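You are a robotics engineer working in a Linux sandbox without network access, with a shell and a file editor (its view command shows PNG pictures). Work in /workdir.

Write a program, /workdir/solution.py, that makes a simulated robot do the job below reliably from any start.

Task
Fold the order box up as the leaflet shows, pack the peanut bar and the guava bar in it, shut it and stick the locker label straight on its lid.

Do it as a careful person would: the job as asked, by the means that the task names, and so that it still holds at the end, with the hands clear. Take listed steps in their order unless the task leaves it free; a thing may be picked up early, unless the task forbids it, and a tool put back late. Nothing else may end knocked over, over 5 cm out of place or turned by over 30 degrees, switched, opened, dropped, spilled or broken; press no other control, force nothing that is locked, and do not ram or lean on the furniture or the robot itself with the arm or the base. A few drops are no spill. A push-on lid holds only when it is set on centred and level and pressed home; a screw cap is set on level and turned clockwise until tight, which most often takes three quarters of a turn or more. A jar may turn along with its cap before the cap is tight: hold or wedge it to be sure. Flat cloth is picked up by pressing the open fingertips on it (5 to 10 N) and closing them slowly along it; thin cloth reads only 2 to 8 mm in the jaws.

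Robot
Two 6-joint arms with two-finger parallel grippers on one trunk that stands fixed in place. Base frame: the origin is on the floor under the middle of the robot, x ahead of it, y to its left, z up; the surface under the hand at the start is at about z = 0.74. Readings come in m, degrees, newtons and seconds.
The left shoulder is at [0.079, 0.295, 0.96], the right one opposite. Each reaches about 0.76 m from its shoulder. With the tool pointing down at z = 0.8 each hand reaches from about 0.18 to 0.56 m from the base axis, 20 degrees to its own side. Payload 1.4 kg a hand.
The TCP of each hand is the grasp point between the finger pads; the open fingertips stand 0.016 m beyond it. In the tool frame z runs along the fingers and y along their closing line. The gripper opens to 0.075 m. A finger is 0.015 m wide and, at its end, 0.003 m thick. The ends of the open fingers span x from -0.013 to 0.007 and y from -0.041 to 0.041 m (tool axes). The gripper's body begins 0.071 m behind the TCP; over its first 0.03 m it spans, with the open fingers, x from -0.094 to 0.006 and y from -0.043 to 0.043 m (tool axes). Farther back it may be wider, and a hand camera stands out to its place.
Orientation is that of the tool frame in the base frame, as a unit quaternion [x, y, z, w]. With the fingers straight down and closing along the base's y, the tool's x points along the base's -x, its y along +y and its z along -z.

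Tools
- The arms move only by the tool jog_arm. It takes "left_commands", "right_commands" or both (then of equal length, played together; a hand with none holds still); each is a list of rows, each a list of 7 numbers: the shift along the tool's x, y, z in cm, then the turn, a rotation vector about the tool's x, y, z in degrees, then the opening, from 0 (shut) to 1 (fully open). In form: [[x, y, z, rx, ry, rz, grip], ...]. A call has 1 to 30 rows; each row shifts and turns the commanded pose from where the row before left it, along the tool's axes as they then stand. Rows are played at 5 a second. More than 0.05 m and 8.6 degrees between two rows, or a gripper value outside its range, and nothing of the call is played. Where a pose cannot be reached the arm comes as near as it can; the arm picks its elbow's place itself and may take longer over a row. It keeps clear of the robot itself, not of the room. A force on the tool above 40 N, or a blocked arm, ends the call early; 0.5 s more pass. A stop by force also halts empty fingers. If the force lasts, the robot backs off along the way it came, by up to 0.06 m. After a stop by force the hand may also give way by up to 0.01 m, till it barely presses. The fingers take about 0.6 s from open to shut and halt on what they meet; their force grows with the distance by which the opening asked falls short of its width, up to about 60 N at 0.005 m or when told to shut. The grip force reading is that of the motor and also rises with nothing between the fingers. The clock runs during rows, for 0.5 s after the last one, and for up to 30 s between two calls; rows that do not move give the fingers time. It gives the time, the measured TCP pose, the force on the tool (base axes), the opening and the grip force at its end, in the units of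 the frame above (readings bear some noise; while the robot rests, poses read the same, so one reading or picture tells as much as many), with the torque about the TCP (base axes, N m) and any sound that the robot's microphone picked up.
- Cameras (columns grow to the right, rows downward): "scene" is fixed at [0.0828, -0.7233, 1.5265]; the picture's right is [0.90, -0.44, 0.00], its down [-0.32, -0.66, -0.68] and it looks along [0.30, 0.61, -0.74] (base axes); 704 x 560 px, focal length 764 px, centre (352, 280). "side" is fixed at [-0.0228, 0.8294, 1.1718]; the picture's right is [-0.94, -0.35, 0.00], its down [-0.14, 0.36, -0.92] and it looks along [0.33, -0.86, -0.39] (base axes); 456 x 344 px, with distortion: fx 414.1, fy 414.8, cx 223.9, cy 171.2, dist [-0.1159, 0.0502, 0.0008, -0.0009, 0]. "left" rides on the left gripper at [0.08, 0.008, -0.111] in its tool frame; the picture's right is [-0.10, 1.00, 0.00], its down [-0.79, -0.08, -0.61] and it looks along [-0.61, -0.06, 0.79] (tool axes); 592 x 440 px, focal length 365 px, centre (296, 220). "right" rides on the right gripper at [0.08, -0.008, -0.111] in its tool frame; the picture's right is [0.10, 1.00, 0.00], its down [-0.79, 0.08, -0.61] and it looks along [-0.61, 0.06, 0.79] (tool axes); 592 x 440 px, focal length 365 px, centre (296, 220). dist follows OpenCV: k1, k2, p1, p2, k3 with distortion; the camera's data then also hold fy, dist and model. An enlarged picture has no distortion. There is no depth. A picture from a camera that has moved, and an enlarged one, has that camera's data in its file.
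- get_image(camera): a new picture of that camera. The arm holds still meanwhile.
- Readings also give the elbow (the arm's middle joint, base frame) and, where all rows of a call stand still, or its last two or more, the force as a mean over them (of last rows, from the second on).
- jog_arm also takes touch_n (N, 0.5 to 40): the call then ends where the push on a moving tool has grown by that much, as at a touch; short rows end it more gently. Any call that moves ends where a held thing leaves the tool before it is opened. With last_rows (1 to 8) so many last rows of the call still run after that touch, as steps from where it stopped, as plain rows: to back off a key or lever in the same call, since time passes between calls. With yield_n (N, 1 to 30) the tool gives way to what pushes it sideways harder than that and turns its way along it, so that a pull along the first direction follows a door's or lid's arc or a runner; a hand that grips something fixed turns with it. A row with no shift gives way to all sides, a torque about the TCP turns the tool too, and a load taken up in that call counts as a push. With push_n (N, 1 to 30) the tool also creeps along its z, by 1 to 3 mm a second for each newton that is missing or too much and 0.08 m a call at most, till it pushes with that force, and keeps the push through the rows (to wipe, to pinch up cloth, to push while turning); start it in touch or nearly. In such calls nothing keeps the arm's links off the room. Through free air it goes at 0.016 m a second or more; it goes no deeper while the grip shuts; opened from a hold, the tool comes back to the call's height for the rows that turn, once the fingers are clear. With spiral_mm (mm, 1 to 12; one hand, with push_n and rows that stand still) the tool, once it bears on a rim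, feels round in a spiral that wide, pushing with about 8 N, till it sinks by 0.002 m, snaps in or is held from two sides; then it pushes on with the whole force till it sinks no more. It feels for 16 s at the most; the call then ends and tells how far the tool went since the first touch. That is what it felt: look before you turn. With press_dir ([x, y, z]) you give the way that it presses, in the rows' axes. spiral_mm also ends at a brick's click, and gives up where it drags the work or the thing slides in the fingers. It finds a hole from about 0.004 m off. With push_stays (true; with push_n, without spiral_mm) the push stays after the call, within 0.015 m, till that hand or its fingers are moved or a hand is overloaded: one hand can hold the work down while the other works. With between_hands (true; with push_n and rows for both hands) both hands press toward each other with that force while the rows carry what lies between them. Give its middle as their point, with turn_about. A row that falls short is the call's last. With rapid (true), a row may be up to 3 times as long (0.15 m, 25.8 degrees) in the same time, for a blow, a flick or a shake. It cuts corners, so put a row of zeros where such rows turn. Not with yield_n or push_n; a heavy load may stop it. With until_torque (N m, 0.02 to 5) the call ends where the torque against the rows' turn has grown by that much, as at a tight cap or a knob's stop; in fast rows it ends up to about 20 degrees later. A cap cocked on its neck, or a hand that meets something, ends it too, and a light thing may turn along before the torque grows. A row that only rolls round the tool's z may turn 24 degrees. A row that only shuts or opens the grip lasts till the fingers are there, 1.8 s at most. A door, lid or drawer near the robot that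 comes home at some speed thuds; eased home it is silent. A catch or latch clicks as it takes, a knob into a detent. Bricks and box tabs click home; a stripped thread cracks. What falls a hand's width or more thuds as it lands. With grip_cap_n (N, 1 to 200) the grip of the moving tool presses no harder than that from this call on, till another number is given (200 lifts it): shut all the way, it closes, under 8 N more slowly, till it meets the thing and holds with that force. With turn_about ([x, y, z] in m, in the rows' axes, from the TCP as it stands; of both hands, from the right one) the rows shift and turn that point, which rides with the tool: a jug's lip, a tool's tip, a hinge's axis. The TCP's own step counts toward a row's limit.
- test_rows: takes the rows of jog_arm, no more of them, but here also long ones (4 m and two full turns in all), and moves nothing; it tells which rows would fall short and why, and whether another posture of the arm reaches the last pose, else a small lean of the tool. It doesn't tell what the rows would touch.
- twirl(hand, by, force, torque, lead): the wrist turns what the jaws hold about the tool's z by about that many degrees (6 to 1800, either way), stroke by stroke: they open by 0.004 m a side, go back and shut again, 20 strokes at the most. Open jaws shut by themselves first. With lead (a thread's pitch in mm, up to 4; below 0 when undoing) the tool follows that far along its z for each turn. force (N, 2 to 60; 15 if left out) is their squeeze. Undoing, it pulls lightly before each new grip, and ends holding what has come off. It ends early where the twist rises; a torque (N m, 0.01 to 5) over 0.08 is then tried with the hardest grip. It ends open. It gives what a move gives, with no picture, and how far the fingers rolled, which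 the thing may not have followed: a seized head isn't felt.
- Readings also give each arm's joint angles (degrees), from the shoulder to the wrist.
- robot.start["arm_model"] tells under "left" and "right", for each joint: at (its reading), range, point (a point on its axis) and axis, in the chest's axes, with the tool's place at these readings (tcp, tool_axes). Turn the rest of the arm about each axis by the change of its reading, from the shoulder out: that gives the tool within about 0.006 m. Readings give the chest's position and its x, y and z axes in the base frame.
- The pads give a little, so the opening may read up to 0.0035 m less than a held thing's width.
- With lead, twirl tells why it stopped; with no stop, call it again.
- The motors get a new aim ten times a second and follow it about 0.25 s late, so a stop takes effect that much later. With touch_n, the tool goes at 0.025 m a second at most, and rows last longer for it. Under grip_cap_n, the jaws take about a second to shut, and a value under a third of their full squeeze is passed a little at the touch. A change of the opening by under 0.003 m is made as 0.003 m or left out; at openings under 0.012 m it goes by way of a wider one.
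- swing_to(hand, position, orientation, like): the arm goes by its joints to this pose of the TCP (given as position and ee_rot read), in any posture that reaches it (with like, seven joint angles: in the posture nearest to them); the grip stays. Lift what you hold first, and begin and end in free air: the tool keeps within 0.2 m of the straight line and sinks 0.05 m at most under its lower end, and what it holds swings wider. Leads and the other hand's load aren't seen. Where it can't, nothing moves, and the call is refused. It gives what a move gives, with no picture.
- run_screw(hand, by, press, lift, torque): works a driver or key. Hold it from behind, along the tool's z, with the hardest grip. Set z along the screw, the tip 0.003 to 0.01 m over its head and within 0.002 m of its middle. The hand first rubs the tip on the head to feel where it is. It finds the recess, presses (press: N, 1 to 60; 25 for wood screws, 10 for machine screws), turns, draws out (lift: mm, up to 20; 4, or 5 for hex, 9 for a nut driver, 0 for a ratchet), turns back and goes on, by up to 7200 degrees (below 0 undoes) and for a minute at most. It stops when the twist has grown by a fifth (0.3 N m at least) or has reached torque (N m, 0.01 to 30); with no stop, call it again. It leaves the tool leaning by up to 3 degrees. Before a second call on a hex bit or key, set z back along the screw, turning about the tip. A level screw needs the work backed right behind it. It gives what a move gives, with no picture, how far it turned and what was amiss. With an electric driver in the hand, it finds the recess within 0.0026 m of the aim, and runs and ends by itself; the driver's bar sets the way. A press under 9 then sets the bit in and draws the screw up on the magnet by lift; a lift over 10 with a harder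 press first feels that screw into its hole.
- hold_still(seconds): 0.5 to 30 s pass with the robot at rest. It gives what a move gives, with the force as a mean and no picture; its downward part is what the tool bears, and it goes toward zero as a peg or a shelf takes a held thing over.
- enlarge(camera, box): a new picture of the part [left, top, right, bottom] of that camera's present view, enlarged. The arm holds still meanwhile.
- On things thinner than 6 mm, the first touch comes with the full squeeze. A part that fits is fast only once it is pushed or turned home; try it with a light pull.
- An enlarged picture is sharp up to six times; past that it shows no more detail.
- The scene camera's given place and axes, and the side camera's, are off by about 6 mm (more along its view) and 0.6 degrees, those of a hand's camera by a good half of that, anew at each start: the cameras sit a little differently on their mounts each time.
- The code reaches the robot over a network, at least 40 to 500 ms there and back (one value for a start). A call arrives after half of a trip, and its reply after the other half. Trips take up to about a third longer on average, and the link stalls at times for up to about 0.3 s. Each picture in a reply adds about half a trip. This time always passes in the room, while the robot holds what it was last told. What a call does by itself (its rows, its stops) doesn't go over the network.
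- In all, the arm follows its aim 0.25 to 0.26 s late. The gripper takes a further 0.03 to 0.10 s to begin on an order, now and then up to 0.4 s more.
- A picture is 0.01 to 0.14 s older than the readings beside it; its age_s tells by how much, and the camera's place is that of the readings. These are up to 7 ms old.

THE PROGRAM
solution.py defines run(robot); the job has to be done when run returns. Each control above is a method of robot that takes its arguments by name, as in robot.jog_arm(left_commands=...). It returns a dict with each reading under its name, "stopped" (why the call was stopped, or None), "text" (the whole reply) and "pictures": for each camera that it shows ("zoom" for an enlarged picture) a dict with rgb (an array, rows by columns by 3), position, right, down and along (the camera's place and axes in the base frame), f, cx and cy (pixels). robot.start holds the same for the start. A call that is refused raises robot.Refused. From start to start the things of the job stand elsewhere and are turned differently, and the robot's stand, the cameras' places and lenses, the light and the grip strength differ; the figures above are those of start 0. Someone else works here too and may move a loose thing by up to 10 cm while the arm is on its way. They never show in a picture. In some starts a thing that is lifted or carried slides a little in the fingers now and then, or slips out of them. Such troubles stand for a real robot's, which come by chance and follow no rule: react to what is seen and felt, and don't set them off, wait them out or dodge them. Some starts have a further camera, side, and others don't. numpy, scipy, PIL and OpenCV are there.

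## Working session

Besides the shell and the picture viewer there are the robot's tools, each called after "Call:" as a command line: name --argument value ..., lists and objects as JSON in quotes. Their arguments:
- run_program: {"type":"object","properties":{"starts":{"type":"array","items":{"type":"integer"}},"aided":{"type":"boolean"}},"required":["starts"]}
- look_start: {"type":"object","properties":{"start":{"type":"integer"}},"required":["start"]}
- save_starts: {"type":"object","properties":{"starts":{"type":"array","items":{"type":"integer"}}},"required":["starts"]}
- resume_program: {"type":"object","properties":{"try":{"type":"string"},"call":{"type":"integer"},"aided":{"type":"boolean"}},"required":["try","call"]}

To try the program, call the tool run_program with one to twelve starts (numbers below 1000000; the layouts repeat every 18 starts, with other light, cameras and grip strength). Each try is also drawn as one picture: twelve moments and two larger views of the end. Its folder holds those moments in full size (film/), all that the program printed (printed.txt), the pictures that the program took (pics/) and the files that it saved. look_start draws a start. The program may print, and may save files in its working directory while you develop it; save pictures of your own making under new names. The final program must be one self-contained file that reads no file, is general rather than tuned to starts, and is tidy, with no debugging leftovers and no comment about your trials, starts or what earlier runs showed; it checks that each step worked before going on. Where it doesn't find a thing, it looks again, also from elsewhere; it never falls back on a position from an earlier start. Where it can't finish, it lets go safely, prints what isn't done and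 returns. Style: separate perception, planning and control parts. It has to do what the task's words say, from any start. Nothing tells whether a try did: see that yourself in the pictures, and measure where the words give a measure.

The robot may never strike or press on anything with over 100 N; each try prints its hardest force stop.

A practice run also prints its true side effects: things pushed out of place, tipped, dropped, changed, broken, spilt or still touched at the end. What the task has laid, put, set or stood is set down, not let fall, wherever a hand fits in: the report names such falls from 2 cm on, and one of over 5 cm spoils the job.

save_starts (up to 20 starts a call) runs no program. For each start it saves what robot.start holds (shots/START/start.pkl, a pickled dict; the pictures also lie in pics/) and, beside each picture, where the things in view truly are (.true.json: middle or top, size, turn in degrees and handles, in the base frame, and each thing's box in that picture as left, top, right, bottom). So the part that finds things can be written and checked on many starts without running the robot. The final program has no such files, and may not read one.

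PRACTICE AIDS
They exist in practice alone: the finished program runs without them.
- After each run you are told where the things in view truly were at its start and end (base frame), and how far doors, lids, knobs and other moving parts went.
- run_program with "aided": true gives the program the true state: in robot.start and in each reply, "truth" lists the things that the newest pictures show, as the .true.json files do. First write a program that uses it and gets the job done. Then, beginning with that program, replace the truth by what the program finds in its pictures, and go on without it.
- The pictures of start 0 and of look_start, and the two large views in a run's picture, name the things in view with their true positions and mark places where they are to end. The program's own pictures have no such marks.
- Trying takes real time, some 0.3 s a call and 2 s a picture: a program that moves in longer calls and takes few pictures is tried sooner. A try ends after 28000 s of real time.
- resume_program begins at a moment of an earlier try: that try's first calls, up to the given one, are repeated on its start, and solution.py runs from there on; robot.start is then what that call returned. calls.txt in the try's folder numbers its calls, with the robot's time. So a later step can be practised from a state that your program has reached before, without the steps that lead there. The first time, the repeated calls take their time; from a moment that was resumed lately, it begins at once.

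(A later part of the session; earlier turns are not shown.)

Call:
run_program --starts '[72,74,77,79,80,81,82,84,85,86,87,89]' --aided true

```text
start 72: the program ran to its end; ended at 805 s after 482 calls; force stops 0; side effects: none; picture: runs/103_start72/film.png
truly, at the start (base frame, m): order box middle [0.346, 0.009, 0.741], turned -71.0 degrees; peanut bar middle [0.411, 0.255, 0.748], turned 12.0 degrees; order box inside top [0.35, 0.01, 0.743], turned -71.0 degrees; guava bar middle [0.297, 0.344, 0.748], turned -157.0 degrees; locker label middle [0.269, -0.398, 0.815], turned -74.0 degrees; order box right front ear middle [0.303, -0.127, 0.741], turned to -0.0 degrees (shut 90.0, open 0.0); order box right outer wall middle [0.386, -0.107, 0.741], turned to -0.0 degrees (shut 90.0, open 0.0); order box front wall middle [0.265, -0.019, 0.741], turned to 0.0 degrees (shut 90.0, open 0.0); order box right wall top middle [0.396, -0.138, 0.741], turned to 0.0 degrees (shut 90.0, open 0.0); order box left wall top middle [0.296, 0.155, 0.741], turned to 0.0 degrees (shut 90.0, open 0.0); order box right inner wall middle [0.406, -0.168, 0.741], turned to 0.0 degrees (shut 90.0, open 0.0); order box left inner wall middle [0.286, 0.185, 0.741], turned to 0.0 degrees (shut 90.0, open 0.0); order box left outer wall middle [0.306, 0.124, 0.741], turned to -0.0 degrees (shut 90.0, open 0.0); order box left front ear middle [0.229, 0.09, 0.741], turned to -0.0 degrees (shut 90.0, open 0.0); order box right back ear middle [0.463, -0.073, 0.741], turned to 0.0 degrees (shut 90.0, open 0.0); order box left back ear middle [0.389, 0.144, 0.741], turned to 0.0 degrees (shut 90.0, open 0.0)
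truly, at the end (base frame, m): order box middle [0.382, 0.032, 0.742], turned -88.0 degrees; peanut bar middle [0.459, 0.363, 0.748], turned 90.0 degrees; order box inside top [0.386, 0.032, 0.743], turned -88.0 degrees; guava bar middle [0.371, 0.487, 0.748], turned -90.0 degrees; locker label middle [0.269, -0.398, 0.815], turned -74.0 degrees; label feeder middle [0.326, -0.382, 0.777], turned -74.0 degrees; order box right inner wall middle [0.388, -0.155, 0.742], turned to 0.2 degrees (shut 90.0, open 0.0); order box left inner wall middle [0.376, 0.218, 0.741], turned to 0.3 degrees (shut 90.0, open 0.0); order box right lid wing middle [0.488, -0.068, 0.846], turned to 0.2 degrees (shut 90.0, open 0.0); order box right wall top middle [0.387, -0.123, 0.742], turned to -0.2 degrees (shut 90.0, open 0.0); order box left lid wing middle [0.481, 0.138, 0.846], turned to 0.0 degrees (shut 90.0, open 0.0); order box left wall top middle [0.377, 0.186, 0.742], turned to -0.3 degrees (shut 90.0, open 0.0); order box right front ear middle [0.348, -0.059, 0.773], turned to 91.0 degrees (shut 90.0, open 0.0); order box right outer wall middle [0.386, -0.091, 0.742], turned to 0.2 degrees (shut 90.0, open 0.0); order box right back ear middle [0.43, -0.06, 0.777], turned to 83.1 degrees (shut 90.0, open 0.0); order box left outer wall middle [0.378, 0.154, 0.742], turned to -0.0 degrees (shut 90.0, open 0.0)
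truly, parts that move: order box right front ear turns from 90 (shut) to 0 (open) degrees: -0 at the start, -38.3 to 154 on the way, 91 at the end; order box right outer wall turns from 90 (shut) to 0 (open) degrees: -0 at the start, -0 to 4.1 on the way, 0.2 at the end; order box front wall turns from 90 (shut) to 0 (open) degrees: 0 at the start, 0 to 149.2 on the way, 80.4 at the end; order box right wall top turns from 90 (shut) to 0 (open) degrees: 0 at the start, -0.2 to 1.9 on the way, -0.2 at the end; order box left wall top turns from 90 (shut) to 0 (open) degrees: 0 at the start, -0.3 to 0.5 on the way, -0.3 at the end; order box right inner wall turns from 90 (shut) to 0 (open) degrees: 0 at the start, 0 to 1.3 on the way, 0.2 at the end; order box left inner wall turns from 90 (shut) to 0 (open) degrees: 0 at the start, 0 to 0.5 on the way, 0.3 at the end; order box left outer wall turns from 90 (shut) to 0 (open) degrees: -0 at the start, -0 to 1 on the way, -0 at the end

start 74: the program ran to its end; ended at 1344 s after 904 calls; force stops 0; side effects: none; picture: runs/103_start74/film.png
truly, at the start (base frame, m): order box middle [0.505, -0.015, 0.741], turned 50.0 degrees; peanut bar middle [0.351, 0.287, 0.748], turned -108.0 degrees; order box inside top [0.502, -0.013, 0.743], turned 50.0 degrees; guava bar middle [0.509, 0.317, 0.748], turned 155.0 degrees; locker label middle [0.495, -0.291, 0.815], turned -90.0 degrees; label feeder middle [0.555, -0.291, 0.777], turned -90.0 degrees; order box left inner wall middle [0.385, -0.158, 0.741], turned to 0.0 degrees (shut 90.0, open 0.0); order box left wall top middle [0.405, -0.134, 0.741], turned to 0.0 degrees (shut 90.0, open 0.0); order box left front ear middle [0.495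, -0.157, 0.741], turned to -0.0 degrees (shut 90.0, open 0.0); order box tuck flap middle [0.314, 0.146, 0.741], turned to -0.0 degrees (shut 90.0, open 0.0)
truly, at the end (base frame, m): order box middle [0.385, 0.058, 0.741], turned -90.0 degrees; peanut bar middle [0.385, 0.026, 0.751], turned -90.0 degrees; order box inside top [0.389, 0.058, 0.743], turned -90.0 degrees; guava bar middle [0.385, 0.09, 0.751], turned 90.0 degrees; locker label middle [0.382, 0.058, 0.799], turned -92.0 degrees; order box left wall top middle [0.386, 0.149, 0.8], turned to 87.2 degrees (shut 90.0, open 0.0); order box left front ear middle [0.354, 0.149, 0.769], turned to 89.5 degrees (shut 90.0, open 0.0); order box left outer wall middle [0.386, 0.152, 0.771], turned to 89.5 degrees (shut 90.0, open 0.0); order box left inner wall middle [0.386, 0.145, 0.771], turned to 92.1 degrees (shut 90.0, open 0.0); order box left lid wing middle [0.386, 0.138, 0.776], turned to 96.2 degrees (shut 90.0, open 0.0); order box left back ear middle [0.417, 0.148, 0.769], turned to 89.5 degrees (shut 90.0, open 0.0); order box right wall top middle [0.385, -0.032, 0.8], turned to 89.4 degrees (shut 90.0, open 0.0); order box right front ear middle [0.353, -0.032, 0.769], turned to 89.5 degrees (shut 90.0, open 0.0); order box right outer wall middle [0.385, -0.035, 0.771], turned to 89.5 degrees (shut 90.0, open 0.0); order box right inner wall middle [0.385, -0.028, 0.771], turned to 89.9 degrees (shut 90.0, open 0.0); order box right lid wing middle [0.385, -0.021, 0.776], turned to 96.2 degrees (shut 90.0, open 0.0)
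truly, parts that move: order box left inner wall turns from 90 (shut) to 0 (open) degrees: 0 at the start, 0 to 109.4 on the way, 92.1 at the end; order box left wall top turns from 90 (shut) to 0 (open) degrees: 0 at the start, -0.2 to 95.2 on the way, 87.2 at the end; order box left front ear turns from 90 (shut) to 0 (open) degrees: -0 at the start, -34.2 to 152.1 on the way, 89.5 at the end; order box tuck flap turns from 90 (shut) to 0 (open) degrees: -0 at the start, -0 to 132 on the way, 88.3 at the end; order box right lid wing turns from 90 (shut) to 0 (open) degrees: 0 at the start, -1.3 to 161.1 on the way, 96.2 at the end; order box lid turns from 90 (shut) to 0 (open) degrees: -0 at the start, -4.5 to 91.3 on the way, 91.2 at the end; order box right back ear turns from 90 (shut) to 0 (open) degrees: 0 at the start, -27.8 to 145.2 on the way, 89.5 at the end; order box back wall turns from 90 (shut) to 0 (open) degrees: -0 at the start, -0 to 147.6 on the way, 91.2 at the end

start 77: the program ran to its end; ended at 1389 s after 1000 calls; force stops 0; side effects: none; picture: runs/103_start77/film.png
truly, at the start (base frame, m): order box middle [0.343, 0.112, 0.741], turned -90.0 degrees; peanut bar middle [0.304, 0.381, 0.748], turned -28.0 degrees; order box inside top [0.347, 0.112, 0.743], turned -90.0 degrees; guava bar middle [0.4, 0.425, 0.748], turned -176.0 degrees; locker label middle [0.49, -0.283, 0.815], turned -78.0 degrees; order box right front ear middle [0.259, -0.003, 0.741], turned to -0.0 degrees (shut 90.0, open 0.0); order box left inner wall middle [0.341, 0.299, 0.741], turned to 0.0 degrees (shut 90.0, open 0.0); order box right outer wall middle [0.344, -0.01, 0.741], turned to -0.0 degrees (shut 90.0, open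 0.0); order box left wall top middle [0.341, 0.267, 0.741], turned to 0.0 degrees (shut 90.0, open 0.0); order box right wall top middle [0.344, -0.043, 0.741], turned to 0.0 degrees (shut 90.0, open 0.0); order box left front ear middle [0.258, 0.226, 0.741], turned to -0.0 degrees (shut 90.0, open 0.0); order box right inner wall middle [0.344, -0.074, 0.741], turned to 0.0 degrees (shut 90.0, open 0.0); order box left outer wall middle [0.342, 0.235, 0.741], turned to -0.0 degrees (shut 90.0, open 0.0); order box front wall middle [0.257, 0.112, 0.741], turned to 0.0 degrees (shut 90.0, open 0.0); order box right back ear middle [0.428, -0.002, 0.741], turned to 0.0 degrees (shut 90.0, open 0.0); order box left back ear middle [0.426, 0.228, 0.741], turned to 0.0 degrees (shut 90.0, open 0.0)
truly, at the end (base frame, m): order box middle [0.38, 0.066, 0.741], turned -91.0 degrees; peanut bar middle [0.378, 0.036, 0.751], turned -92.0 degrees; order box inside top [0.384, 0.066, 0.743], turned -91.0 degrees; guava bar middle [0.381, 0.099, 0.751], turned 88.0 degrees; locker label middle [0.34, -0.245, 0.919], turned -90.0 degrees; order box left wall top middle [0.382, 0.156, 0.8], turned to 87.4 degrees (shut 90.0, open 0.0); order box left front ear middle [0.35, 0.157, 0.77], turned to 89.5 degrees (shut 90.0, open 0.0); order box left outer wall middle [0.382, 0.159, 0.771], turned to 89.5 degrees (shut 90.0, open 0.0); label feeder middle [0.549, -0.271, 0.777], turned -78.0 degrees; order box left inner wall middle [0.382, 0.152, 0.771], turned to 91.8 degrees (shut 90.0, open 0.0); order box left lid wing middle [0.382, 0.146, 0.776], turned to 95.1 degrees (shut 90.0, open 0.0); order box left back ear middle [0.413, 0.155, 0.769], turned to 89.5 degrees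 (shut 90.0, open 0.0); order box right wall top middle [0.379, -0.024, 0.8], turned to 89.3 degrees (shut 90.0, open 0.0); order box right outer wall middle [0.379, -0.028, 0.771], turned to 89.5 degrees (shut 90.0, open 0.0); order box right back ear middle [0.41, -0.025, 0.769], turned to 89.5 degrees (shut 90.0, open 0.0); order box right inner wall middle [0.379, -0.02, 0.771], turned to 90.0 degrees (shut 90.0, open 0.0)
truly, parts that move: order box right front ear turns from 90 (shut) to 0 (open) degrees: -0 at the start, -29.5 to 153.1 on the way, 89.5 at the end; order box left inner wall turns from 90 (shut) to 0 (open) degrees: 0 at the start, 0 to 109.3 on the way, 91.8 at the end; order box right outer wall turns from 90 (shut) to 0 (open) degrees: -0 at the start, -0 to 90.4 on the way, 89.5 at the end; order box left wall top turns from 90 (shut) to 0 (open) degrees: 0 at the start, -0.3 to 97.5 on the way, 87.4 at the end; order box right wall top turns from 90 (shut) to 0 (open) degrees: 0 at the start, 0 to 94.3 on the way, 89.3 at the end; order box left front ear turns from 90 (shut) to 0 (open) degrees: -0 at the start, -29.5 to 154.2 on the way, 89.5 at the end; order box right inner wall turns from 90 (shut) to 0 (open) degrees: 0 at the start, 0 to 109.4 on the way, 90 at the end; order box left outer wall turns from 90 (shut) to 0 (open) degrees: -0 at the start, -0 to 90.5 on the way, 89.5 at the end

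start 79: the program ran to its end; ended at 1295 s after 598 calls; force stops 0; side effects: none; picture: runs/103_start79/film.png
truly, at the start (base frame, m): order box middle [0.375, -0.113, 0.741], turned -105.0 degrees; peanut bar middle [0.368, 0.25, 0.748], turned 167.0 degrees; order box inside top [0.379, -0.114, 0.743], turned -105.0 degrees; guava bar middle [0.535, 0.125, 0.748], turned -66.0 degrees; locker label middle [0.565, -0.361, 0.815], turned -119.0 degrees; order box right outer wall middle [0.344, -0.231, 0.741], turned to -0.0 degrees (shut 90.0, open 0.0); order box right wall top middle [0.335, -0.263, 0.741], turned to 0.0 degrees (shut 90.0, open 0.0); order box right front ear middle [0.264, -0.203, 0.741], turned to -0.0 degrees (shut 90.0, open 0.0); order box right back ear middle [0.427, -0.246, 0.741], turned to 0.0 degrees (shut 90.0, open 0.0); order box front wall middle [0.292, -0.091, 0.741], turned to 0.0 degrees (shut 90.0, open 0.0); order box right inner wall middle [0.327, -0.294, 0.741], turned to 0.0 degrees (shut 90.0, open 0.0); order box back wall middle [0.458, -0.135, 0.741], turned to -0.0 degrees (shut 90.0, open 0.0); order box right lid wing middle [0.513, -0.256, 0.741], turned to 0.0 degrees (shut 90.0, open 0.0); order box left front ear middle [0.323, 0.019, 0.741], turned to -0.0 degrees (shut 90.0, open 0.0); order box lid middle [0.539, -0.156, 0.741], turned to -0.0 degrees (shut 90.0, open 0.0); order box left outer wall middle [0.406, 0.005, 0.741], turned to -0.0 degrees (shut 90.0, open 0.0)
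truly, at the end (base frame, m): order box middle [0.407, 0.028, 0.742], turned -88.0 degrees; peanut bar middle [0.433, 0.367, 0.748], turned 91.0 degrees; order box inside top [0.411, 0.028, 0.743], turned -88.0 degrees; guava bar middle [0.545, 0.242, 0.748], turned -90.0 degrees; locker label middle [0.565, -0.361, 0.815], turned -119.0 degrees; order box right inner wall middle [0.413, -0.159, 0.742], turned to 0.2 degrees (shut 90.0, open 0.0); order box right wall top middle [0.412, -0.127, 0.742], turned to -0.2 degrees (shut 90.0, open 0.0); order box right lid wing middle [0.51, -0.072, 0.847], turned to 0.1 degrees (shut 90.0, open 0.0); order box left inner wall middle [0.402, 0.215, 0.741], turned to 0.4 degrees (shut 90.0, open 0.0); order box right front ear middle [0.373, -0.063, 0.773], turned to 90.2 degrees (shut 90.0, open 0.0); order box right outer wall middle [0.411, -0.094, 0.742], turned to 0.1 degrees (shut 90.0, open 0.0); order box left wall top middle [0.403, 0.183, 0.742], turned to -0.4 degrees (shut 90.0, open 0.0); order box right back ear middle [0.454, -0.063, 0.777], turned to 84.0 degrees (shut 90.0, open 0.0); order box left front ear middle [0.368, 0.116, 0.773], turned to 92.2 degrees (shut 90.0, open 0.0); order box left outer wall middle [0.404, 0.15, 0.742], turned to -0.0 degrees (shut 90.0, open 0.0); order box left lid wing middle [0.504, 0.134, 0.847], turned to -0.6 degrees (shut 90.0, open 0.0)
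truly, parts that move: order box right outer wall turns from 90 (shut) to 0 (open) degrees: -0 at the start, -0 to 1 on the way, 0.1 at the end; order box right wall top turns from 90 (shut) to 0 (open) degrees: 0 at the start, -0.2 to 0 on the way, -0.2 at the end; order box right front ear turns from 90 (shut) to 0 (open) degrees: -0 at the start, -33.9 to 156.5 on the way, 90.2 at the end; order box right back ear turns from 90 (shut) to 0 (open) degrees: 0 at the start, -34.4 to 142.5 on the way, 84 at the end; order box front wall turns from 90 (shut) to 0 (open) degrees: 0 at the start, 0 to 148.2 on the way, 80.6 at the end; order box right inner wall turns from 90 (shut) to 0 (open) degrees: 0 at the start, 0 to 0.2 on the way, 0.2 at the end; order box back wall turns from 90 (shut) to 0 (open) degrees: -0 at the start, -0 to 149.5 on the way, 67.4 at the end; order box right lid wing turns from 90 (shut) to 0 (open) degrees: 0 at the start, 0 to 0.1 on the way, 0.1 at the end

start 80: the program ran to its end; ended at 1368 s after 876 calls; force stops 1, the hardest at 40 N; side effects: ob box lid is still touched; ob box flap is still touched; picture: runs/103_start80/film.png
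truly, at the start (base frame, m): order box middle [0.255, 0.04, 0.741], turned -97.0 degrees; peanut bar middle [0.293, 0.349, 0.748], turned -24.0 degrees; order box inside top [0.259, 0.039, 0.743], turned -97.0 degrees; guava bar middle [0.476, 0.243, 0.748], turned 57.0 degrees; locker label middle [0.448, -0.336, 0.815], turned -70.0 degrees; order box right outer wall middle [0.24, -0.082, 0.741], turned to -0.0 degrees (shut 90.0, open 0.0); order box right back ear middle [0.324, -0.085, 0.741], turned to 0.0 degrees (shut 90.0, open 0.0); order box right wall top middle [0.236, -0.114, 0.741], turned to 0.0 degrees (shut 90.0, open 0.0); order box right inner wall middle [0.232, -0.146, 0.741], turned to 0.0 degrees (shut 90.0, open 0.0); order box back wall middle [0.34, 0.029, 0.741], turned to -0.0 degrees (shut 90.0, open 0.0); order box right front ear middle [0.157, -0.064, 0.741], turned to -0.0 degrees (shut 90.0, open 0.0); order box front wall middle [0.17, 0.05, 0.741], turned to 0.0 degrees (shut 90.0, open 0.0); order box right lid wing middle [0.411, -0.084, 0.741], turned to 0.0 degrees (shut 90.0, open 0.0); order box lid middle [0.423, 0.019, 0.741], turned to -0.0 degrees (shut 90.0, open 0.0); order box left back ear middle [0.353, 0.143, 0.741], turned to 0.0 degrees (shut 90.0, open 0.0); order box left outer wall middle [0.27, 0.161, 0.741], turned to -0.0 degrees (shut 90.0, open 0.0)
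truly, at the end (base frame, m): order box middle [0.442, 0.077, 0.741], turned -74.0 degrees; peanut bar middle [0.451, 0.046, 0.751], turned -74.0 degrees; order box inside top [0.446, 0.078, 0.743], turned -74.0 degrees; guava bar middle [0.423, 0.108, 0.751], turned 107.0 degrees; locker label middle [0.448, -0.336, 0.815], turned -70.0 degrees; order box tuck flap middle [0.408, 0.067, 0.831], turned to 127.1 degrees (shut 90.0, open 0.0); order box lid middle [0.451, 0.079, 0.828], turned to 58.2 degrees (shut 90.0, open 0.0); order box right lid wing middle [0.461, -0.001, 0.811], turned to 96.0 degrees (shut 90.0, open 0.0); order box right wall top middle [0.467, -0.01, 0.8], turned to 89.2 degrees (shut 90.0, open 0.0); order box front wall middle [0.387, 0.061, 0.77], turned to 89.5 degrees (shut 90.0, open 0.0); order box right front ear middle [0.436, -0.019, 0.769], turned to 89.5 degrees (shut 90.0, open 0.0); order box right inner wall middle [0.465, -0.006, 0.771], turned to 90.1 degrees (shut 90.0, open 0.0); order box right outer wall middle [0.467, -0.013, 0.771], turned to 89.5 degrees (shut 90.0, open 0.0); order box right back ear middle [0.497, -0.001, 0.769], turned to 89.5 degrees (shut 90.0, open 0.0); order box back wall middle [0.496, 0.092, 0.771], turned to 90.4 degrees (shut 90.0, open 0.0); order box left lid wing middle [0.417, 0.153, 0.811], turned to 95.2 degrees (shut 90.0, open 0.0)
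truly, parts that move: order box right outer wall turns from 90 (shut) to 0 (open) degrees: -0 at the start, -0 to 90.4 on the way, 89.5 at the end; order box right back ear turns from 90 (shut) to 0 (open) degrees: 0 at the start, -27.8 to 147.3 on the way, 89.5 at the end; order box right wall top turns from 90 (shut) to 0 (open) degrees: 0 at the start, 0 to 99 on the way, 89.2 at the end; order box right inner wall turns from 90 (shut) to 0 (open) degrees: 0 at the start, 0 to 110.5 on the way, 90.1 at the end; order box back wall turns from 90 (shut) to 0 (open) degrees: -0 at the start, -0 to 147.9 on the way, 90.4 at the end; order box right front ear turns from 90 (shut) to 0 (open) degrees: -0 at the start, -28.6 to 150.1 on the way, 89.5 at the end; order box front wall turns from 90 (shut) to 0 (open) degrees: 0 at the start, 0 to 147.1 on the way, 89.5 at the end; order box right lid wing turns from 90 (shut) to 0 (open) degrees: 0 at the start, -1.4 to 160.8 on the way, 96 at the end

start 81: the program ran to its end; ended at 1557 s after 949 calls; force stops 0; side effects: none; picture: runs/103_start81/film.png
truly, at the start (base frame, m): order box middle [0.279, 0.074, 0.741], turned -80.0 degrees; peanut bar middle [0.357, 0.291, 0.748], turned 128.0 degrees; order box inside top [0.283, 0.074, 0.743], turned -80.0 degrees; guava bar middle [0.491, 0.35, 0.748], turned -134.0 degrees; locker label middle [0.355, -0.359, 0.815], turned -107.0 degrees; order box left back ear middle [0.341, 0.202, 0.741], turned to 0.0 degrees (shut 90.0, open 0.0); order box right outer wall middle [0.302, -0.047, 0.741], turned to -0.0 degrees (shut 90.0, open 0.0); order box right front ear middle [0.218, -0.054, 0.741], turned to -0.0 degrees (shut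 90.0, open 0.0); order box right wall top middle [0.308, -0.079, 0.741], turned to 0.0 degrees (shut 90.0, open 0.0); order box right inner wall middle [0.313, -0.11, 0.741], turned to 0.0 degrees (shut 90.0, open 0.0); order box left outer wall middle [0.257, 0.194, 0.741], turned to -0.0 degrees (shut 90.0, open 0.0); order box left wall top middle [0.251, 0.226, 0.741], turned to 0.0 degrees (shut 90.0, open 0.0); order box left lid wing middle [0.428, 0.206, 0.741], turned to 0.0 degrees (shut 90.0, open 0.0); order box left inner wall middle [0.246, 0.257, 0.741], turned to 0.0 degrees (shut 90.0, open 0.0); order box right back ear middle [0.383, -0.024, 0.741], turned to 0.0 degrees (shut 90.0, open 0.0); order box front wall middle [0.196, 0.058, 0.741], turned to 0.0 degrees (shut 90.0, open 0.0)
truly, at the end (base frame, m): order box middle [0.378, 0.032, 0.741], turned -93.0 degrees; peanut bar middle [0.38, 0.003, 0.751], turned 86.0 degrees; order box inside top [0.382, 0.031, 0.743], turned -93.0 degrees; guava bar middle [0.384, 0.066, 0.751], turned -94.0 degrees; locker label middle [0.378, 0.034, 0.799], turned -95.0 degrees; label feeder middle [0.412, -0.376, 0.777], turned -107.0 degrees; order box right wall top middle [0.373, -0.058, 0.8], turned to 89.1 degrees (shut 90.0, open 0.0); order box right outer wall middle [0.372, -0.062, 0.771], turned to 89.5 degrees (shut 90.0, open 0.0); order box left wall top middle [0.383, 0.122, 0.8], turned to 87.7 degrees (shut 90.0, open 0.0); order box right back ear middle [0.404, -0.06, 0.769], turned to 89.5 degrees (shut 90.0, open 0.0); order box right inner wall middle [0.373, -0.055, 0.771], turned to 90.2 degrees (shut 90.0, open 0.0); order box right lid wing middle [0.374, -0.048, 0.776], turned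 to 96.4 degrees (shut 90.0, open 0.0); order box right front ear middle [0.341, -0.056, 0.77], turned to 89.5 degrees (shut 90.0, open 0.0); order box left outer wall middle [0.384, 0.125, 0.771], turned to 89.5 degrees (shut 90.0, open 0.0); order box left front ear middle [0.352, 0.124, 0.77], turned to 89.5 degrees (shut 90.0, open 0.0); order box left inner wall middle [0.383, 0.118, 0.771], turned to 91.6 degrees (shut 90.0, open 0.0)
truly, parts that move: order box left back ear turns from 90 (shut) to 0 (open) degrees: 0 at the start, -27.8 to 144 on the way, 89.5 at the end; order box right outer wall turns from 90 (shut) to 0 (open) degrees: -0 at the start, -0 to 90.4 on the way, 89.5 at the end; order box right front ear turns from 90 (shut) to 0 (open) degrees: -0 at the start, -36.7 to 153.7 on the way, 89.5 at the end; order box right wall top turns from 90 (shut) to 0 (open) degrees: 0 at the start, -0.3 to 95.9 on the way, 89.1 at the end; order box right inner wall turns from 90 (shut) to 0 (open) degrees: 0 at the start, 0 to 109.5 on the way, 90.2 at the end; order box left outer wall turns from 90 (shut) to 0 (open) degrees: -0 at the start, -0 to 90.4 on the way, 89.5 at the end; order box left wall top turns from 90 (shut) to 0 (open) degrees: 0 at the start, -0.2 to 98.7 on the way, 87.7 at the end; order box left lid wing turns from 90 (shut) to 0 (open) degrees: 0 at the start, -1.4 to 159 on the way, 95 at the end

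start 82: the program ran to its end; ended at 1594 s after 947 calls; force stops 0; side effects: none; picture: runs/103_start82/film.png
truly, at the start (base frame, m): order box middle [0.33, 0.119, 0.741], turned -85.0 degrees; peanut bar middle [0.372, 0.364, 0.748], turned -136.0 degrees; order box inside top [0.334, 0.12, 0.743], turned -85.0 degrees; guava bar middle [0.349, 0.477, 0.748], turned -62.0 degrees; locker label middle [0.383, -0.28, 0.815], turned -60.0 degrees; order box right front ear middle [0.255, -0.002, 0.742], turned to 0.0 degrees (shut 90.0, open 0.0); order box right outer wall middle [0.34, -0.003, 0.742], turned to 0.0 degrees (shut 90.0, open 0.0); order box right wall top middle [0.343, -0.035, 0.742], turned to 0.0 degrees (shut 90.0, open 0.0); order box left inner wall middle [0.314, 0.305, 0.742], turned to 0.0 degrees (shut 90.0, open 0.0); order box right inner wall middle [0.345, -0.067, 0.742], turned to 0.0 degrees (shut 90.0, open 0.0); order box left wall top middle [0.316, 0.274, 0.742], turned to 0.0 degrees (shut 90.0, open 0.0); order box front wall middle [0.245, 0.112, 0.742], turned to 0.0 degrees (shut 90.0, open 0.0); order box left outer wall middle [0.319, 0.241, 0.742], turned to -0.0 degrees (shut 90.0, open 0.0); order box right back ear middle [0.423, 0.012, 0.741], turned to 0.0 degrees (shut 90.0, open 0.0); order box left back ear middle [0.404, 0.241, 0.742], turned to 0.0 degrees (shut 90.0, open 0.0); order box left front ear middle [0.236, 0.227, 0.742], turned to -0.0 degrees (shut 90.0, open 0.0)
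truly, at the end (base frame, m): order box middle [0.37, 0.093, 0.741], turned -60.0 degrees; peanut bar middle [0.388, 0.066, 0.751], turned -59.0 degrees; order box inside top [0.373, 0.095, 0.743], turned -60.0 degrees; guava bar middle [0.355, 0.123, 0.751], turned -60.0 degrees; locker label middle [0.369, 0.096, 0.799], turned -60.0 degrees; label feeder middle [0.435, -0.249, 0.777], turned -60.0 degrees; order box left wall top middle [0.324, 0.171, 0.8], turned to 89.9 degrees (shut 90.0, open 0.0); order box left back ear middle [0.351, 0.186, 0.769], turned to 89.5 degrees (shut 90.0, open 0.0); order box left outer wall middle [0.322, 0.174, 0.771], turned to 89.5 degrees (shut 90.0, open 0.0); order box left inner wall middle [0.326, 0.167, 0.771], turned to 89.4 degrees (shut 90.0, open 0.0); order box left lid wing middle [0.33, 0.162, 0.776], turned to 96.4 degrees (shut 90.0, open 0.0); order box left front ear middle [0.297, 0.154, 0.77], turned to 89.5 degrees (shut 90.0, open 0.0); order box lid middle [0.37, 0.093, 0.797], turned to 91.2 degrees (shut 90.0, open 0.0); order box back wall middle [0.418, 0.121, 0.771], turned to 91.2 degrees (shut 90.0, open 0.0); order box right wall top middle [0.416, 0.015, 0.8], turned to 89.1 degrees (shut 90.0, open 0.0); order box right front ear middle [0.388, -0.001, 0.77], turned to 89.5 degrees (shut 90.0, open 0.0)
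truly, parts that move: order box right front ear turns from 90 (shut) to 0 (open) degrees: 0 at the start, -31 to 154.2 on the way, 89.5 at the end; order box right outer wall turns from 90 (shut) to 0 (open) degrees: 0 at the start, 0 to 90.4 on the way, 89.5 at the end; order box right wall top turns from 90 (shut) to 0 (open) degrees: 0 at the start, 0 to 98.5 on the way, 89.1 at the end; order box left inner wall turns from 90 (shut) to 0 (open) degrees: 0 at the start, -0.1 to 99.6 on the way, 89.4 at the end; order box right inner wall turns from 90 (shut) to 0 (open) degrees: 0 at the start, 0 to 108.4 on the way, 90.2 at the end; order box left wall top turns from 90 (shut) to 0 (open) degrees: 0 at the start, -0.2 to 94.3 on the way, 89.9 at the end; order box front wall turns from 90 (shut) to 0 (open) degrees: 0 at the start, 0 to 147.6 on the way, 89.2 at the end; order box left outer wall turns from 90 (shut) to 0 (open) degrees: -0 at the start, -0 to 90.4 on the way, 89.5 at the end

start 84: the program ran to its end; ended at 896 s after 486 calls; force stops 0; side effects: none; picture: runs/103_start84/film.png
truly, at the start (base frame, m): order box middle [0.401, 0.138, 0.741], turned -79.0 degrees; peanut bar middle [0.453, 0.428, 0.748], turned 72.0 degrees; order box inside top [0.405, 0.139, 0.743], turned -79.0 degrees; guava bar middle [0.572, 0.396, 0.748], turned 25.0 degrees; locker label middle [0.559, -0.233, 0.815], turned -71.0 degrees; order box left wall top middle [0.371, 0.29, 0.741], turned to 0.0 degrees (shut 90.0, open 0.0); order box left inner wall middle [0.364, 0.321, 0.741], turned to 0.0 degrees (shut 90.0, open 0.0); order box left outer wall middle [0.377, 0.258, 0.741], turned to -0.0 degrees (shut 90.0, open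 0.0); order box left front ear middle [0.296, 0.234, 0.741], turned to -0.0 degrees (shut 90.0, open 0.0); order box left back ear middle [0.461, 0.267, 0.741], turned to 0.0 degrees (shut 90.0, open 0.0); order box right front ear middle [0.341, 0.009, 0.741], turned to -0.0 degrees (shut 90.0, open 0.0); order box front wall middle [0.318, 0.121, 0.741], turned to 0.0 degrees (shut 90.0, open 0.0); order box back wall middle [0.485, 0.155, 0.741], turned to -0.0 degrees (shut 90.0, open 0.0); order box left lid wing middle [0.548, 0.273, 0.741], turned to 0.0 degrees (shut 90.0, open 0.0); order box right outer wall middle [0.425, 0.018, 0.741], turned to -0.0 degrees (shut 90.0, open 0.0); order box right wall top middle [0.432, -0.014, 0.741], turned to 0.0 degrees (shut 90.0, open 0.0)
truly, at the end (base frame, m): order box middle [0.391, 0.07, 0.742], turned -84.0 degrees; peanut bar middle [0.453, 0.428, 0.748], turned 72.0 degrees; order box inside top [0.395, 0.07, 0.743], turned -84.0 degrees; guava bar middle [0.572, 0.396, 0.748], turned 25.0 degrees; locker label middle [0.559, -0.233, 0.815], turned -71.0 degrees; order box right inner wall middle [0.411, -0.116, 0.741], turned to 0.2 degrees (shut 90.0, open 0.0); order box left front ear middle [0.344, 0.152, 0.773], turned to 96.6 degrees (shut 90.0, open 0.0); order box left inner wall middle [0.37, 0.255, 0.742], turned to 0.2 degrees (shut 90.0, open 0.0); order box left wall top middle [0.374, 0.224, 0.742], turned to -0.1 degrees (shut 90.0, open 0.0); order box right wall top middle [0.407, -0.084, 0.742], turned to -0.2 degrees (shut 90.0, open 0.0); order box left outer wall middle [0.377, 0.191, 0.742], turned to 0.1 degrees (shut 90.0, open 0.0); order box right lid wing middle [0.503, -0.022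, 0.846], turned to 0.4 degrees (shut 90.0, open 0.0); order box right front ear middle [0.364, -0.024, 0.773], turned to 90.6 degrees (shut 90.0, open 0.0); order box right outer wall middle [0.404, -0.052, 0.742], turned to 0.0 degrees (shut 90.0, open 0.0); order box left back ear middle [0.425, 0.167, 0.777], turned to 82.3 degrees (shut 90.0, open 0.0); order box left lid wing middle [0.48, 0.183, 0.846], turned to 0.0 degrees (shut 90.0, open 0.0)
truly, parts that move: order box left wall top turns from 90 (shut) to 0 (open) degrees: 0 at the start, -0.2 to 0 on the way, -0.1 at the end; order box left inner wall turns from 90 (shut) to 0 (open) degrees: 0 at the start, 0 to 0.2 on the way, 0.2 at the end; order box left outer wall turns from 90 (shut) to 0 (open) degrees: -0 at the start, -0 to 1 on the way, 0.1 at the end; order box left front ear turns from 90 (shut) to 0 (open) degrees: -0 at the start, -38.2 to 161.4 on the way, 96.6 at the end; order box left back ear turns from 90 (shut) to 0 (open) degrees: 0 at the start, -27.8 to 138.7 on the way, 82.3 at the end; order box right front ear turns from 90 (shut) to 0 (open) degrees: -0 at the start, -38.2 to 151.9 on the way, 90.6 at the end; order box front wall turns from 90 (shut) to 0 (open) degrees: 0 at the start, 0 to 149.1 on the way, 79.9 at the end; order box back wall turns from 90 (shut) to 0 (open) degrees: -0 at the start, -0 to 148 on the way, 66.4 at the end

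start 85: the program ran to its end; ended at 870 s after 480 calls; force stops 0; side effects: none; picture: runs/103_start85/film.png
truly, at the start (base frame, m): order box middle [0.394, -0.121, 0.741], turned -113.0 degrees; peanut bar middle [0.315, 0.206, 0.748], turned -56.0 degrees; order box inside top [0.398, -0.123, 0.743], turned -113.0 degrees; guava bar middle [0.545, 0.093, 0.748], turned -110.0 degrees; locker label middle [0.522, -0.417, 0.815], turned -103.0 degrees; order box left front ear middle [0.361, 0.017, 0.741], turned to -0.0 degrees (shut 90.0, open 0.0); order box left wall top middle [0.454, 0.021, 0.741], turned to 0.0 degrees (shut 90.0, open 0.0); order box left inner wall middle [0.467, 0.051, 0.741], turned to 0.0 degrees (shut 90.0, open 0.0); order box left outer wall middle [0.442, -0.009, 0.741], turned to -0.0 degrees (shut 90.0, open 0.0); order box right front ear middle [0.272, -0.194, 0.741], turned to -0.0 degrees (shut 90.0, open 0.0); order box front wall middle [0.316, -0.088, 0.741], turned to 0.0 degrees (shut 90.0, open 0.0); order box right outer wall middle [0.346, -0.234, 0.741], turned to -0.0 degrees (shut 90.0, open 0.0); order box right wall top middle [0.334, -0.264, 0.741], turned to 0.0 degrees (shut 90.0, open 0.0); order box right inner wall middle [0.321, -0.293, 0.741], turned to 0.0 degrees (shut 90.0, open 0.0); order box right back ear middle [0.427, -0.26, 0.741], turned to 0.0 degrees (shut 90.0, open 0.0); order box left back ear middle [0.516, -0.048, 0.741], turned to 0.0 degrees (shut 90.0, open 0.0)
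truly, at the end (base frame, m): order box middle [0.383, 0.029, 0.742], turned -90.0 degrees; peanut bar middle [0.405, 0.365, 0.748], turned -89.0 degrees; order box inside top [0.387, 0.029, 0.743], turned -90.0 degrees; guava bar middle [0.546, 0.266, 0.748], turned -89.0 degrees; locker label middle [0.522, -0.417, 0.815], turned -103.0 degrees; order box right lid wing middle [0.47, -0.074, 0.851], turned to 0.0 degrees (shut 90.0, open 0.0); order box right inner wall middle [0.382, -0.157, 0.742], turned to 0.1 degrees (shut 90.0, open 0.0); order box left inner wall middle [0.383, 0.216, 0.742], turned to 0.3 degrees (shut 90.0, open 0.0); order box right wall top middle [0.382, -0.126, 0.742], turned to -0.1 degrees (shut 90.0, open 0.0); order box left wall top middle [0.383, 0.184, 0.741], turned to -0.0 degrees (shut 90.0, open 0.0); order box left lid wing middle [0.471, 0.132, 0.851], turned to 0.4 degrees (shut 90.0, open 0.0); order box right outer wall middle [0.382, -0.093, 0.742], turned to -0.0 degrees (shut 90.0, open 0.0); order box right back ear middle [0.423, -0.061, 0.775], turned to 90.0 degrees (shut 90.0, open 0.0); order box right front ear middle [0.345, -0.06, 0.774], turned to 92.2 degrees (shut 90.0, open 0.0); order box left front ear middle [0.345, 0.118, 0.774], turned to 92.6 degrees (shut 90.0, open 0.0); order box left outer wall middle [0.383, 0.152, 0.741], turned to 0.0 degrees (shut 90.0, open 0.0)
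truly, parts that move: order box left front ear turns from 90 (shut) to 0 (open) degrees: -0 at the start, -27.9 to 156.5 on the way, 92.6 at the end; order box left wall top turns from 90 (shut) to 0 (open) degrees: 0 at the start, -0.3 to 1.1 on the way, -0 at the end; order box left inner wall turns from 90 (shut) to 0 (open) degrees: 0 at the start, 0 to 0.9 on the way, 0.3 at the end; order box left outer wall turns from 90 (shut) to 0 (open) degrees: -0 at the start, -0 to 1.7 on the way, 0 at the end; order box right front ear turns from 90 (shut) to 0 (open) degrees: -0 at the start, -27.9 to 154.5 on the way, 92.2 at the end; order box front wall turns from 90 (shut) to 0 (open) degrees: 0 at the start, 0 to 147 on the way, 78.7 at the end; order box right outer wall turns from 90 (shut) to 0 (open) degrees: -0 at the start, -0 to 1 on the way, -0 at the end; order box right wall top turns from 90 (shut) to 0 (open) degrees: 0 at the start, -0.1 to 0 on the way, -0.1 at the end

start 86: the program ran to its end; ended at 222 s after 116 calls; force stops 0; side effects: none; picture: runs/103_start86/film.png
truly, at the start (base frame, m): order box middle [0.407, 0.168, 0.741], turned -121.0 degrees; peanut bar middle [0.453, 0.456, 0.748], turned 148.0 degrees; order box inside top [0.41, 0.166, 0.743], turned -121.0 degrees; guava bar middle [0.662, 0.25, 0.748], turned 70.0 degrees; locker label middle [0.542, -0.297, 0.815], turned -110.0 degrees; order box right inner wall middle [0.311, 0.008, 0.741], turned to 0.0 degrees (shut 90.0, open 0.0); order box right wall top middle [0.327, 0.036, 0.741], turned to 0.0 degrees (shut 90.0, open 0.0); order box right outer wall middle [0.344, 0.063, 0.741], turned to -0.0 degrees (shut 90.0, open 0.0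); order box right front ear middle [0.276, 0.113, 0.741], turned to -0.0 degrees (shut 90.0, open 0.0); order box front wall middle [0.334, 0.212, 0.741], turned to 0.0 degrees (shut 90.0, open 0.0); order box right back ear middle [0.42, 0.027, 0.741], turned to 0.0 degrees (shut 90.0, open 0.0); order box left front ear middle [0.394, 0.31, 0.741], turned to -0.0 degrees (shut 90.0, open 0.0); order box left outer wall middle [0.47, 0.273, 0.741], turned to -0.0 degrees (shut 90.0, open 0.0); order box right lid wing middle [0.5, -0.008, 0.741], turned to 0.0 degrees (shut 90.0, open 0.0); order box left wall top middle [0.487, 0.301, 0.741], turned to 0.0 degrees (shut 90.0, open 0.0); order box back wall middle [0.48, 0.124, 0.741], turned to -0.0 degrees (shut 90.0, open 0.0)
truly, at the end (base frame, m): order box middle [0.387, 0.031, 0.741], turned -92.0 degrees; peanut bar middle [0.453, 0.456, 0.748], turned 148.0 degrees; order box inside top [0.391, 0.031, 0.743], turned -92.0 degrees; guava bar middle [0.662, 0.25, 0.748], turned 70.0 degrees; locker label middle [0.542, -0.297, 0.815], turned -110.0 degrees; order box front wall middle [0.311, 0.034, 0.762], turned to 45.7 degrees (shut 90.0, open 0.0); order box right front ear middle [0.308, -0.081, 0.761], turned to -0.3 degrees (shut 90.0, open 0.0); order box right outer wall middle [0.384, -0.091, 0.742], turned to 0.9 degrees (shut 90.0, open 0.0); order box left front ear middle [0.315, 0.148, 0.761], turned to 0.0 degrees (shut 90.0, open 0.0); order box right wall top middle [0.383, -0.123, 0.742], turned to -0.0 degrees (shut 90.0, open 0.0); order box back wall middle [0.469, 0.029, 0.756], turned to 30.2 degrees (shut 90.0, open 0.0); order box left outer wall middle [0.391, 0.154, 0.742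], turned to 0.8 degrees (shut 90.0, open 0.0); order box right inner wall middle [0.382, -0.155, 0.743], turned to 0.0 degrees (shut 90.0, open 0.0); order box right back ear middle [0.464, -0.086, 0.756], turned to 0.5 degrees (shut 90.0, open 0.0); order box left wall top middle [0.392, 0.186, 0.742], turned to -0.0 degrees (shut 90.0, open 0.0); order box left back ear middle [0.471, 0.144, 0.755], turned to 0.0 degrees (shut 90.0, open 0.0)
truly, parts that move: order box right inner wall turns from 90 (shut) to 0 (open) degrees: 0 at the start, 0 to 0 on the way, 0 at the end; order box right wall top turns from 90 (shut) to 0 (open) degrees: 0 at the start, 0 to 0 on the way, -0 at the end; order box right outer wall turns from 90 (shut) to 0 (open) degrees: -0 at the start, -0 to 2.4 on the way, 0.9 at the end; order box right front ear turns from 90 (shut) to 0 (open) degrees: -0 at the start, -1.9 to -0 on the way, -0.3 at the end; order box front wall turns from 90 (shut) to 0 (open) degrees: 0 at the start, 0 to 81.3 on the way, 45.7 at the end; order box right back ear turns from 90 (shut) to 0 (open) degrees: 0 at the start, 0 to 0.5 on the way, 0.5 at the end; order box left front ear turns from 90 (shut) to 0 (open) degrees: -0 at the start, -0 to -0 on the way, 0 at the end; order box left outer wall turns from 90 (shut) to 0 (open) degrees: -0 at the start, -0 to 1 on the way, 0.8 at the end

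start 87: the program ran to its end; ended at 233 s after 91 calls; force stops 0; side effects: guava bar was let fall 2 cm into its place; picture: runs/103_start87/film.png
truly, at the start (base frame, m): order box middle [0.449, 0.084, 0.741], turned -97.0 degrees; peanut bar middle [0.443, 0.366, 0.748], turned -177.0 degrees; order box inside top [0.453, 0.084, 0.743], turned -97.0 degrees; guava bar middle [0.641, 0.305, 0.748], turned 1.0 degrees; locker label middle [0.603, -0.263, 0.815], turned -92.0 degrees; order box left front ear middle [0.38, 0.209, 0.741], turned to -0.0 degrees (shut 90.0, open 0.0); order box right front ear middle [0.351, -0.019, 0.741], turned to -0.0 degrees (shut 90.0, open 0.0); order box front wall middle [0.365, 0.095, 0.741], turned to 0.0 degrees (shut 90.0, open 0.0); order box left outer wall middle [0.465, 0.206, 0.741], turned to -0.0 degrees (shut 90.0, open 0.0); order box left wall top middle [0.469, 0.238, 0.741], turned to 0.0 degrees (shut 90.0, open 0.0); order box left inner wall middle [0.473, 0.269, 0.741], turned to 0.0 degrees (shut 90.0, open 0.0); order box right wall top middle [0.43, -0.069, 0.741], turned to 0.0 degrees (shut 90.0, open 0.0); order box right inner wall middle [0.426, -0.101, 0.741], turned to 0.0 degrees (shut 90.0, open 0.0); order box right outer wall middle [0.434, -0.037, 0.741], turned to -0.0 degrees (shut 90.0, open 0.0); order box left back ear middle [0.547, 0.188, 0.741], turned to 0.0 degrees (shut 90.0, open 0.0); order box right back ear middle [0.518, -0.04, 0.741], turned to 0.0 degrees (shut 90.0, open 0.0)
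truly, at the end (base frame, m): order box middle [0.449, 0.084, 0.741], turned -97.0 degrees; peanut bar middle [0.443, 0.366, 0.748], turned -177.0 degrees; order box inside top [0.453, 0.084, 0.743], turned -97.0 degrees; guava bar middle [0.671, 0.33, 0.748], turned 13.0 degrees; locker label middle [0.603, -0.263, 0.815], turned -92.0 degrees; order box left inner wall middle [0.473, 0.269, 0.741], turned to 0.0 degrees (shut 90.0, open 0.0); order box left back ear middle [0.547, 0.188, 0.741], turned to 0.0 degrees (shut 90.0, open 0.0); order box left lid wing middle [0.631, 0.165, 0.741], turned to 0.0 degrees (shut 90.0, open 0.0); order box left wall top middle [0.469, 0.238, 0.741], turned to 0.0 degrees (shut 90.0, open 0.0); order box left outer wall middle [0.465, 0.206, 0.741], turned to -0.0 degrees (shut 90.0, open 0.0); order box right inner wall middle [0.426, -0.101, 0.741], turned to 0.0 degrees (shut 90.0, open 0.0); order box right wall top middle [0.43, -0.069, 0.741], turned to 0.0 degrees (shut 90.0, open 0.0); order box left front ear middle [0.38, 0.209, 0.741], turned to -0.0 degrees (shut 90.0, open 0.0); order box lid middle [0.617, 0.063, 0.741], turned to -0.0 degrees (shut 90.0, open 0.0); order box back wall middle [0.534, 0.074, 0.741], turned to -0.0 degrees (shut 90.0, open 0.0); order box right outer wall middle [0.434, -0.037, 0.741], turned to -0.0 degrees (shut 90.0, open 0.0)
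truly, parts that move: order box left front ear turns from 90 (shut) to 0 (open) degrees: -0 at the start, -0 to -0 on the way, -0 at the end; order box right front ear turns from 90 (shut) to 0 (open) degrees: -0 at the start, -0 to -0 on the way, -0 at the end; order box front wall turns from 90 (shut) to 0 (open) degrees: 0 at the start, 0 to 0 on the way, 0 at the end; order box left outer wall turns from 90 (shut) to 0 (open) degrees: -0 at the start, -0 to -0 on the way, -0 at the end; order box left wall top turns from 90 (shut) to 0 (open) degrees: 0 at the start, 0 to 0 on the way, 0 at the end; order box left inner wall turns from 90 (shut) to 0 (open) degrees: 0 at the start, 0 to 0 on the way, 0 at the end; order box right wall top turns from 90 (shut) to 0 (open) degrees: 0 at the start, 0 to 0 on the way, 0 at the end; order box right inner wall turns from 90 (shut) to 0 (open) degrees: 0 at the start, 0 to 0 on the way, 0 at the end

start 89: the program ran to its end; ended at 1489 s after 1002 calls; force stops 0; side effects: ob box lid is still touched; ob box flap is still touched; picture: runs/103_start89/film.png
truly, at the start (base frame, m): order box middle [0.329, 0.022, 0.741], turned -93.0 degrees; peanut bar middle [0.217, 0.393, 0.748], turned 100.0 degrees; order box inside top [0.333, 0.022, 0.743], turned -93.0 degrees; guava bar middle [0.435, 0.34, 0.748], turned 19.0 degrees; locker label middle [0.405, -0.236, 0.815], turned -94.0 degrees; order box right front ear middle [0.238, -0.088, 0.741], turned to -0.0 degrees (shut 90.0, open 0.0); order box right outer wall middle [0.322, -0.1, 0.741], turned to -0.0 degrees (shut 90.0, open 0.0); order box front wall middle [0.244, 0.027, 0.741], turned to 0.0 degrees (shut 90.0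, open 0.0); order box right wall top middle [0.32, -0.133, 0.741], turned to 0.0 degrees (shut 90.0, open 0.0); order box left inner wall middle [0.341, 0.208, 0.741], turned to 0.0 degrees (shut 90.0, open 0.0); order box right inner wall middle [0.318, -0.164, 0.741], turned to 0.0 degrees (shut 90.0, open 0.0); order box left wall top middle [0.339, 0.177, 0.741], turned to 0.0 degrees (shut 90.0, open 0.0); order box right back ear middle [0.406, -0.098, 0.741], turned to 0.0 degrees (shut 90.0, open 0.0); order box left front ear middle [0.252, 0.142, 0.741], turned to -0.0 degrees (shut 90.0, open 0.0); order box left outer wall middle [0.337, 0.144, 0.741], turned to -0.0 degrees (shut 90.0, open 0.0); order box back wall middle [0.415, 0.017, 0.741], turned to -0.0 degrees (shut 90.0, open 0.0)
truly, at the end (base frame, m): order box middle [0.484, 0.109, 0.741], turned -66.0 degrees; peanut bar middle [0.495, 0.076, 0.751], turned 113.0 degrees; order box inside top [0.488, 0.11, 0.743], turned -66.0 degrees; guava bar middle [0.468, 0.137, 0.751], turned 114.0 degrees; locker label middle [0.405, -0.236, 0.815], turned -94.0 degrees; order box tuck flap middle [0.424, 0.081, 0.817], turned to 64.7 degrees (shut 90.0, open 0.0); order box front wall middle [0.433, 0.085, 0.77], turned to 90.1 degrees (shut 90.0, open 0.0); order box lid middle [0.487, 0.11, 0.818], turned to 69.5 degrees (shut 90.0, open 0.0); order box right lid wing middle [0.513, 0.034, 0.798], turned to 95.0 degrees (shut 90.0, open 0.0); order box right front ear middle [0.493, 0.013, 0.769], turned to 89.5 degrees (shut 90.0, open 0.0); order box right inner wall middle [0.52, 0.03, 0.771], turned to 90.1 degrees (shut 90.0, open 0.0); order box right outer wall middle [0.523, 0.023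, 0.771], turned to 89.5 degrees (shut 90.0, open 0.0); order box left lid wing middle [0.448, 0.179, 0.798], turned to 98.1 degrees (shut 90.0, open 0.0); order box left wall top middle [0.447, 0.191, 0.8], turned to 90.4 degrees (shut 90.0, open 0.0); order box left front ear middle [0.419, 0.178, 0.769], turned to 89.5 degrees (shut 90.0, open 0.0); order box right back ear middle [0.55, 0.039, 0.769], turned to 89.5 degrees (shut 90.0, open 0.0)
truly, parts that move: order box right front ear turns from 90 (shut) to 0 (open) degrees: -0 at the start, -28.7 to 151.6 on the way, 89.5 at the end; order box right outer wall turns from 90 (shut) to 0 (open) degrees: -0 at the start, -0 to 90.4 on the way, 89.5 at the end; order box front wall turns from 90 (shut) to 0 (open) degrees: 0 at the start, 0 to 147.1 on the way, 90.1 at the end; order box right wall top turns from 90 (shut) to 0 (open) degrees: 0 at the start, -0.1 to 95.3 on the way, 89.2 at the end; order box left inner wall turns from 90 (shut) to 0 (open) degrees: 0 at the start, 0 to 99.2 on the way, 88.9 at the end; order box right inner wall turns from 90 (shut) to 0 (open) degrees: 0 at the start, 0 to 109.5 on the way, 90.1 at the end; order box left wall top turns from 90 (shut) to 0 (open) degrees: 0 at the start, -0.2 to 95.4 on the way, 90.4 at the end; order box right back ear turns from 90 (shut) to 0 (open) degrees: 0 at the start, -28.3 to 146.1 on the way, 89.5 at the end
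```

```bash
cd /workdir; python3 sm.py 103
```

```text
S72: **1@78 the peanut bar slipped out of the fingers; **10@482 EXC; 805s real 1296 cpu 127 pics 235
S74: DONE; FINAL label -3,-0,57 yaw -2 tilt 2 lw=96 lt=87 rw=96; 1343s real 2112 cpu 112 pics 465
S77: **20@847 the label isn't in the fingers; **20@932 the label isn't seen; **20@998 the label isn't seen; **20@998 EXC; FINAL label -35,-312,178 yaw 1 tilt 92 lw=95 lt=87; 1388s real 2130 cpu 114 pics 530
S79: **1@65 the peanut bar isn't in the fingers; **10@598 EXC; 1292s real 1734 cpu 123 pics 295
S80: **19@798 the tuck flap isn't inside the front wall; **19@838 the tuck flap isn't inside the front wall; **19@876 the tuck flap isn't inside the front wall; **19@876 EXC; 1367s real 2095 cpu 109 pics 458
S81: **1@170 out of reach; **12@576 the tabs didn't click into their slots; DONE; FINAL label -0,2,57 yaw -2 tilt 2 rw=96; 1554s real 2276 cpu 156 pics 485
S82: DONE; FINAL label 1,3,57 yaw 0 tilt 2 lw=96; 1591s real 2313 cpu 120 pics 464
S84: **1@93 the finger slipped off the front edge; **8@486 EXC; 894s real 1357 cpu 86 pics 250
S85: **8@480 EXC; 868s real 1321 cpu 77 pics 246
S86: **1@106 out of reach; **1@116 EXC; 222s real 454 cpu 38 pics 63
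S87: **1@61 the guava bar slipped out of the fingers; **1@80 the guava bar isn't in the fingers; **1@91 no arm reaches there; **1@91 EXC; 232s real 440 cpu 88 pics 47
S89: **19@922 the tuck flap isn't inside the front wall; **19@960 the tuck flap isn't inside the front wall; **19@1002 the tuck flap isn't inside the front wall; **19@1002 EXC; 1485s real 2226 cpu 139 pics 507
```

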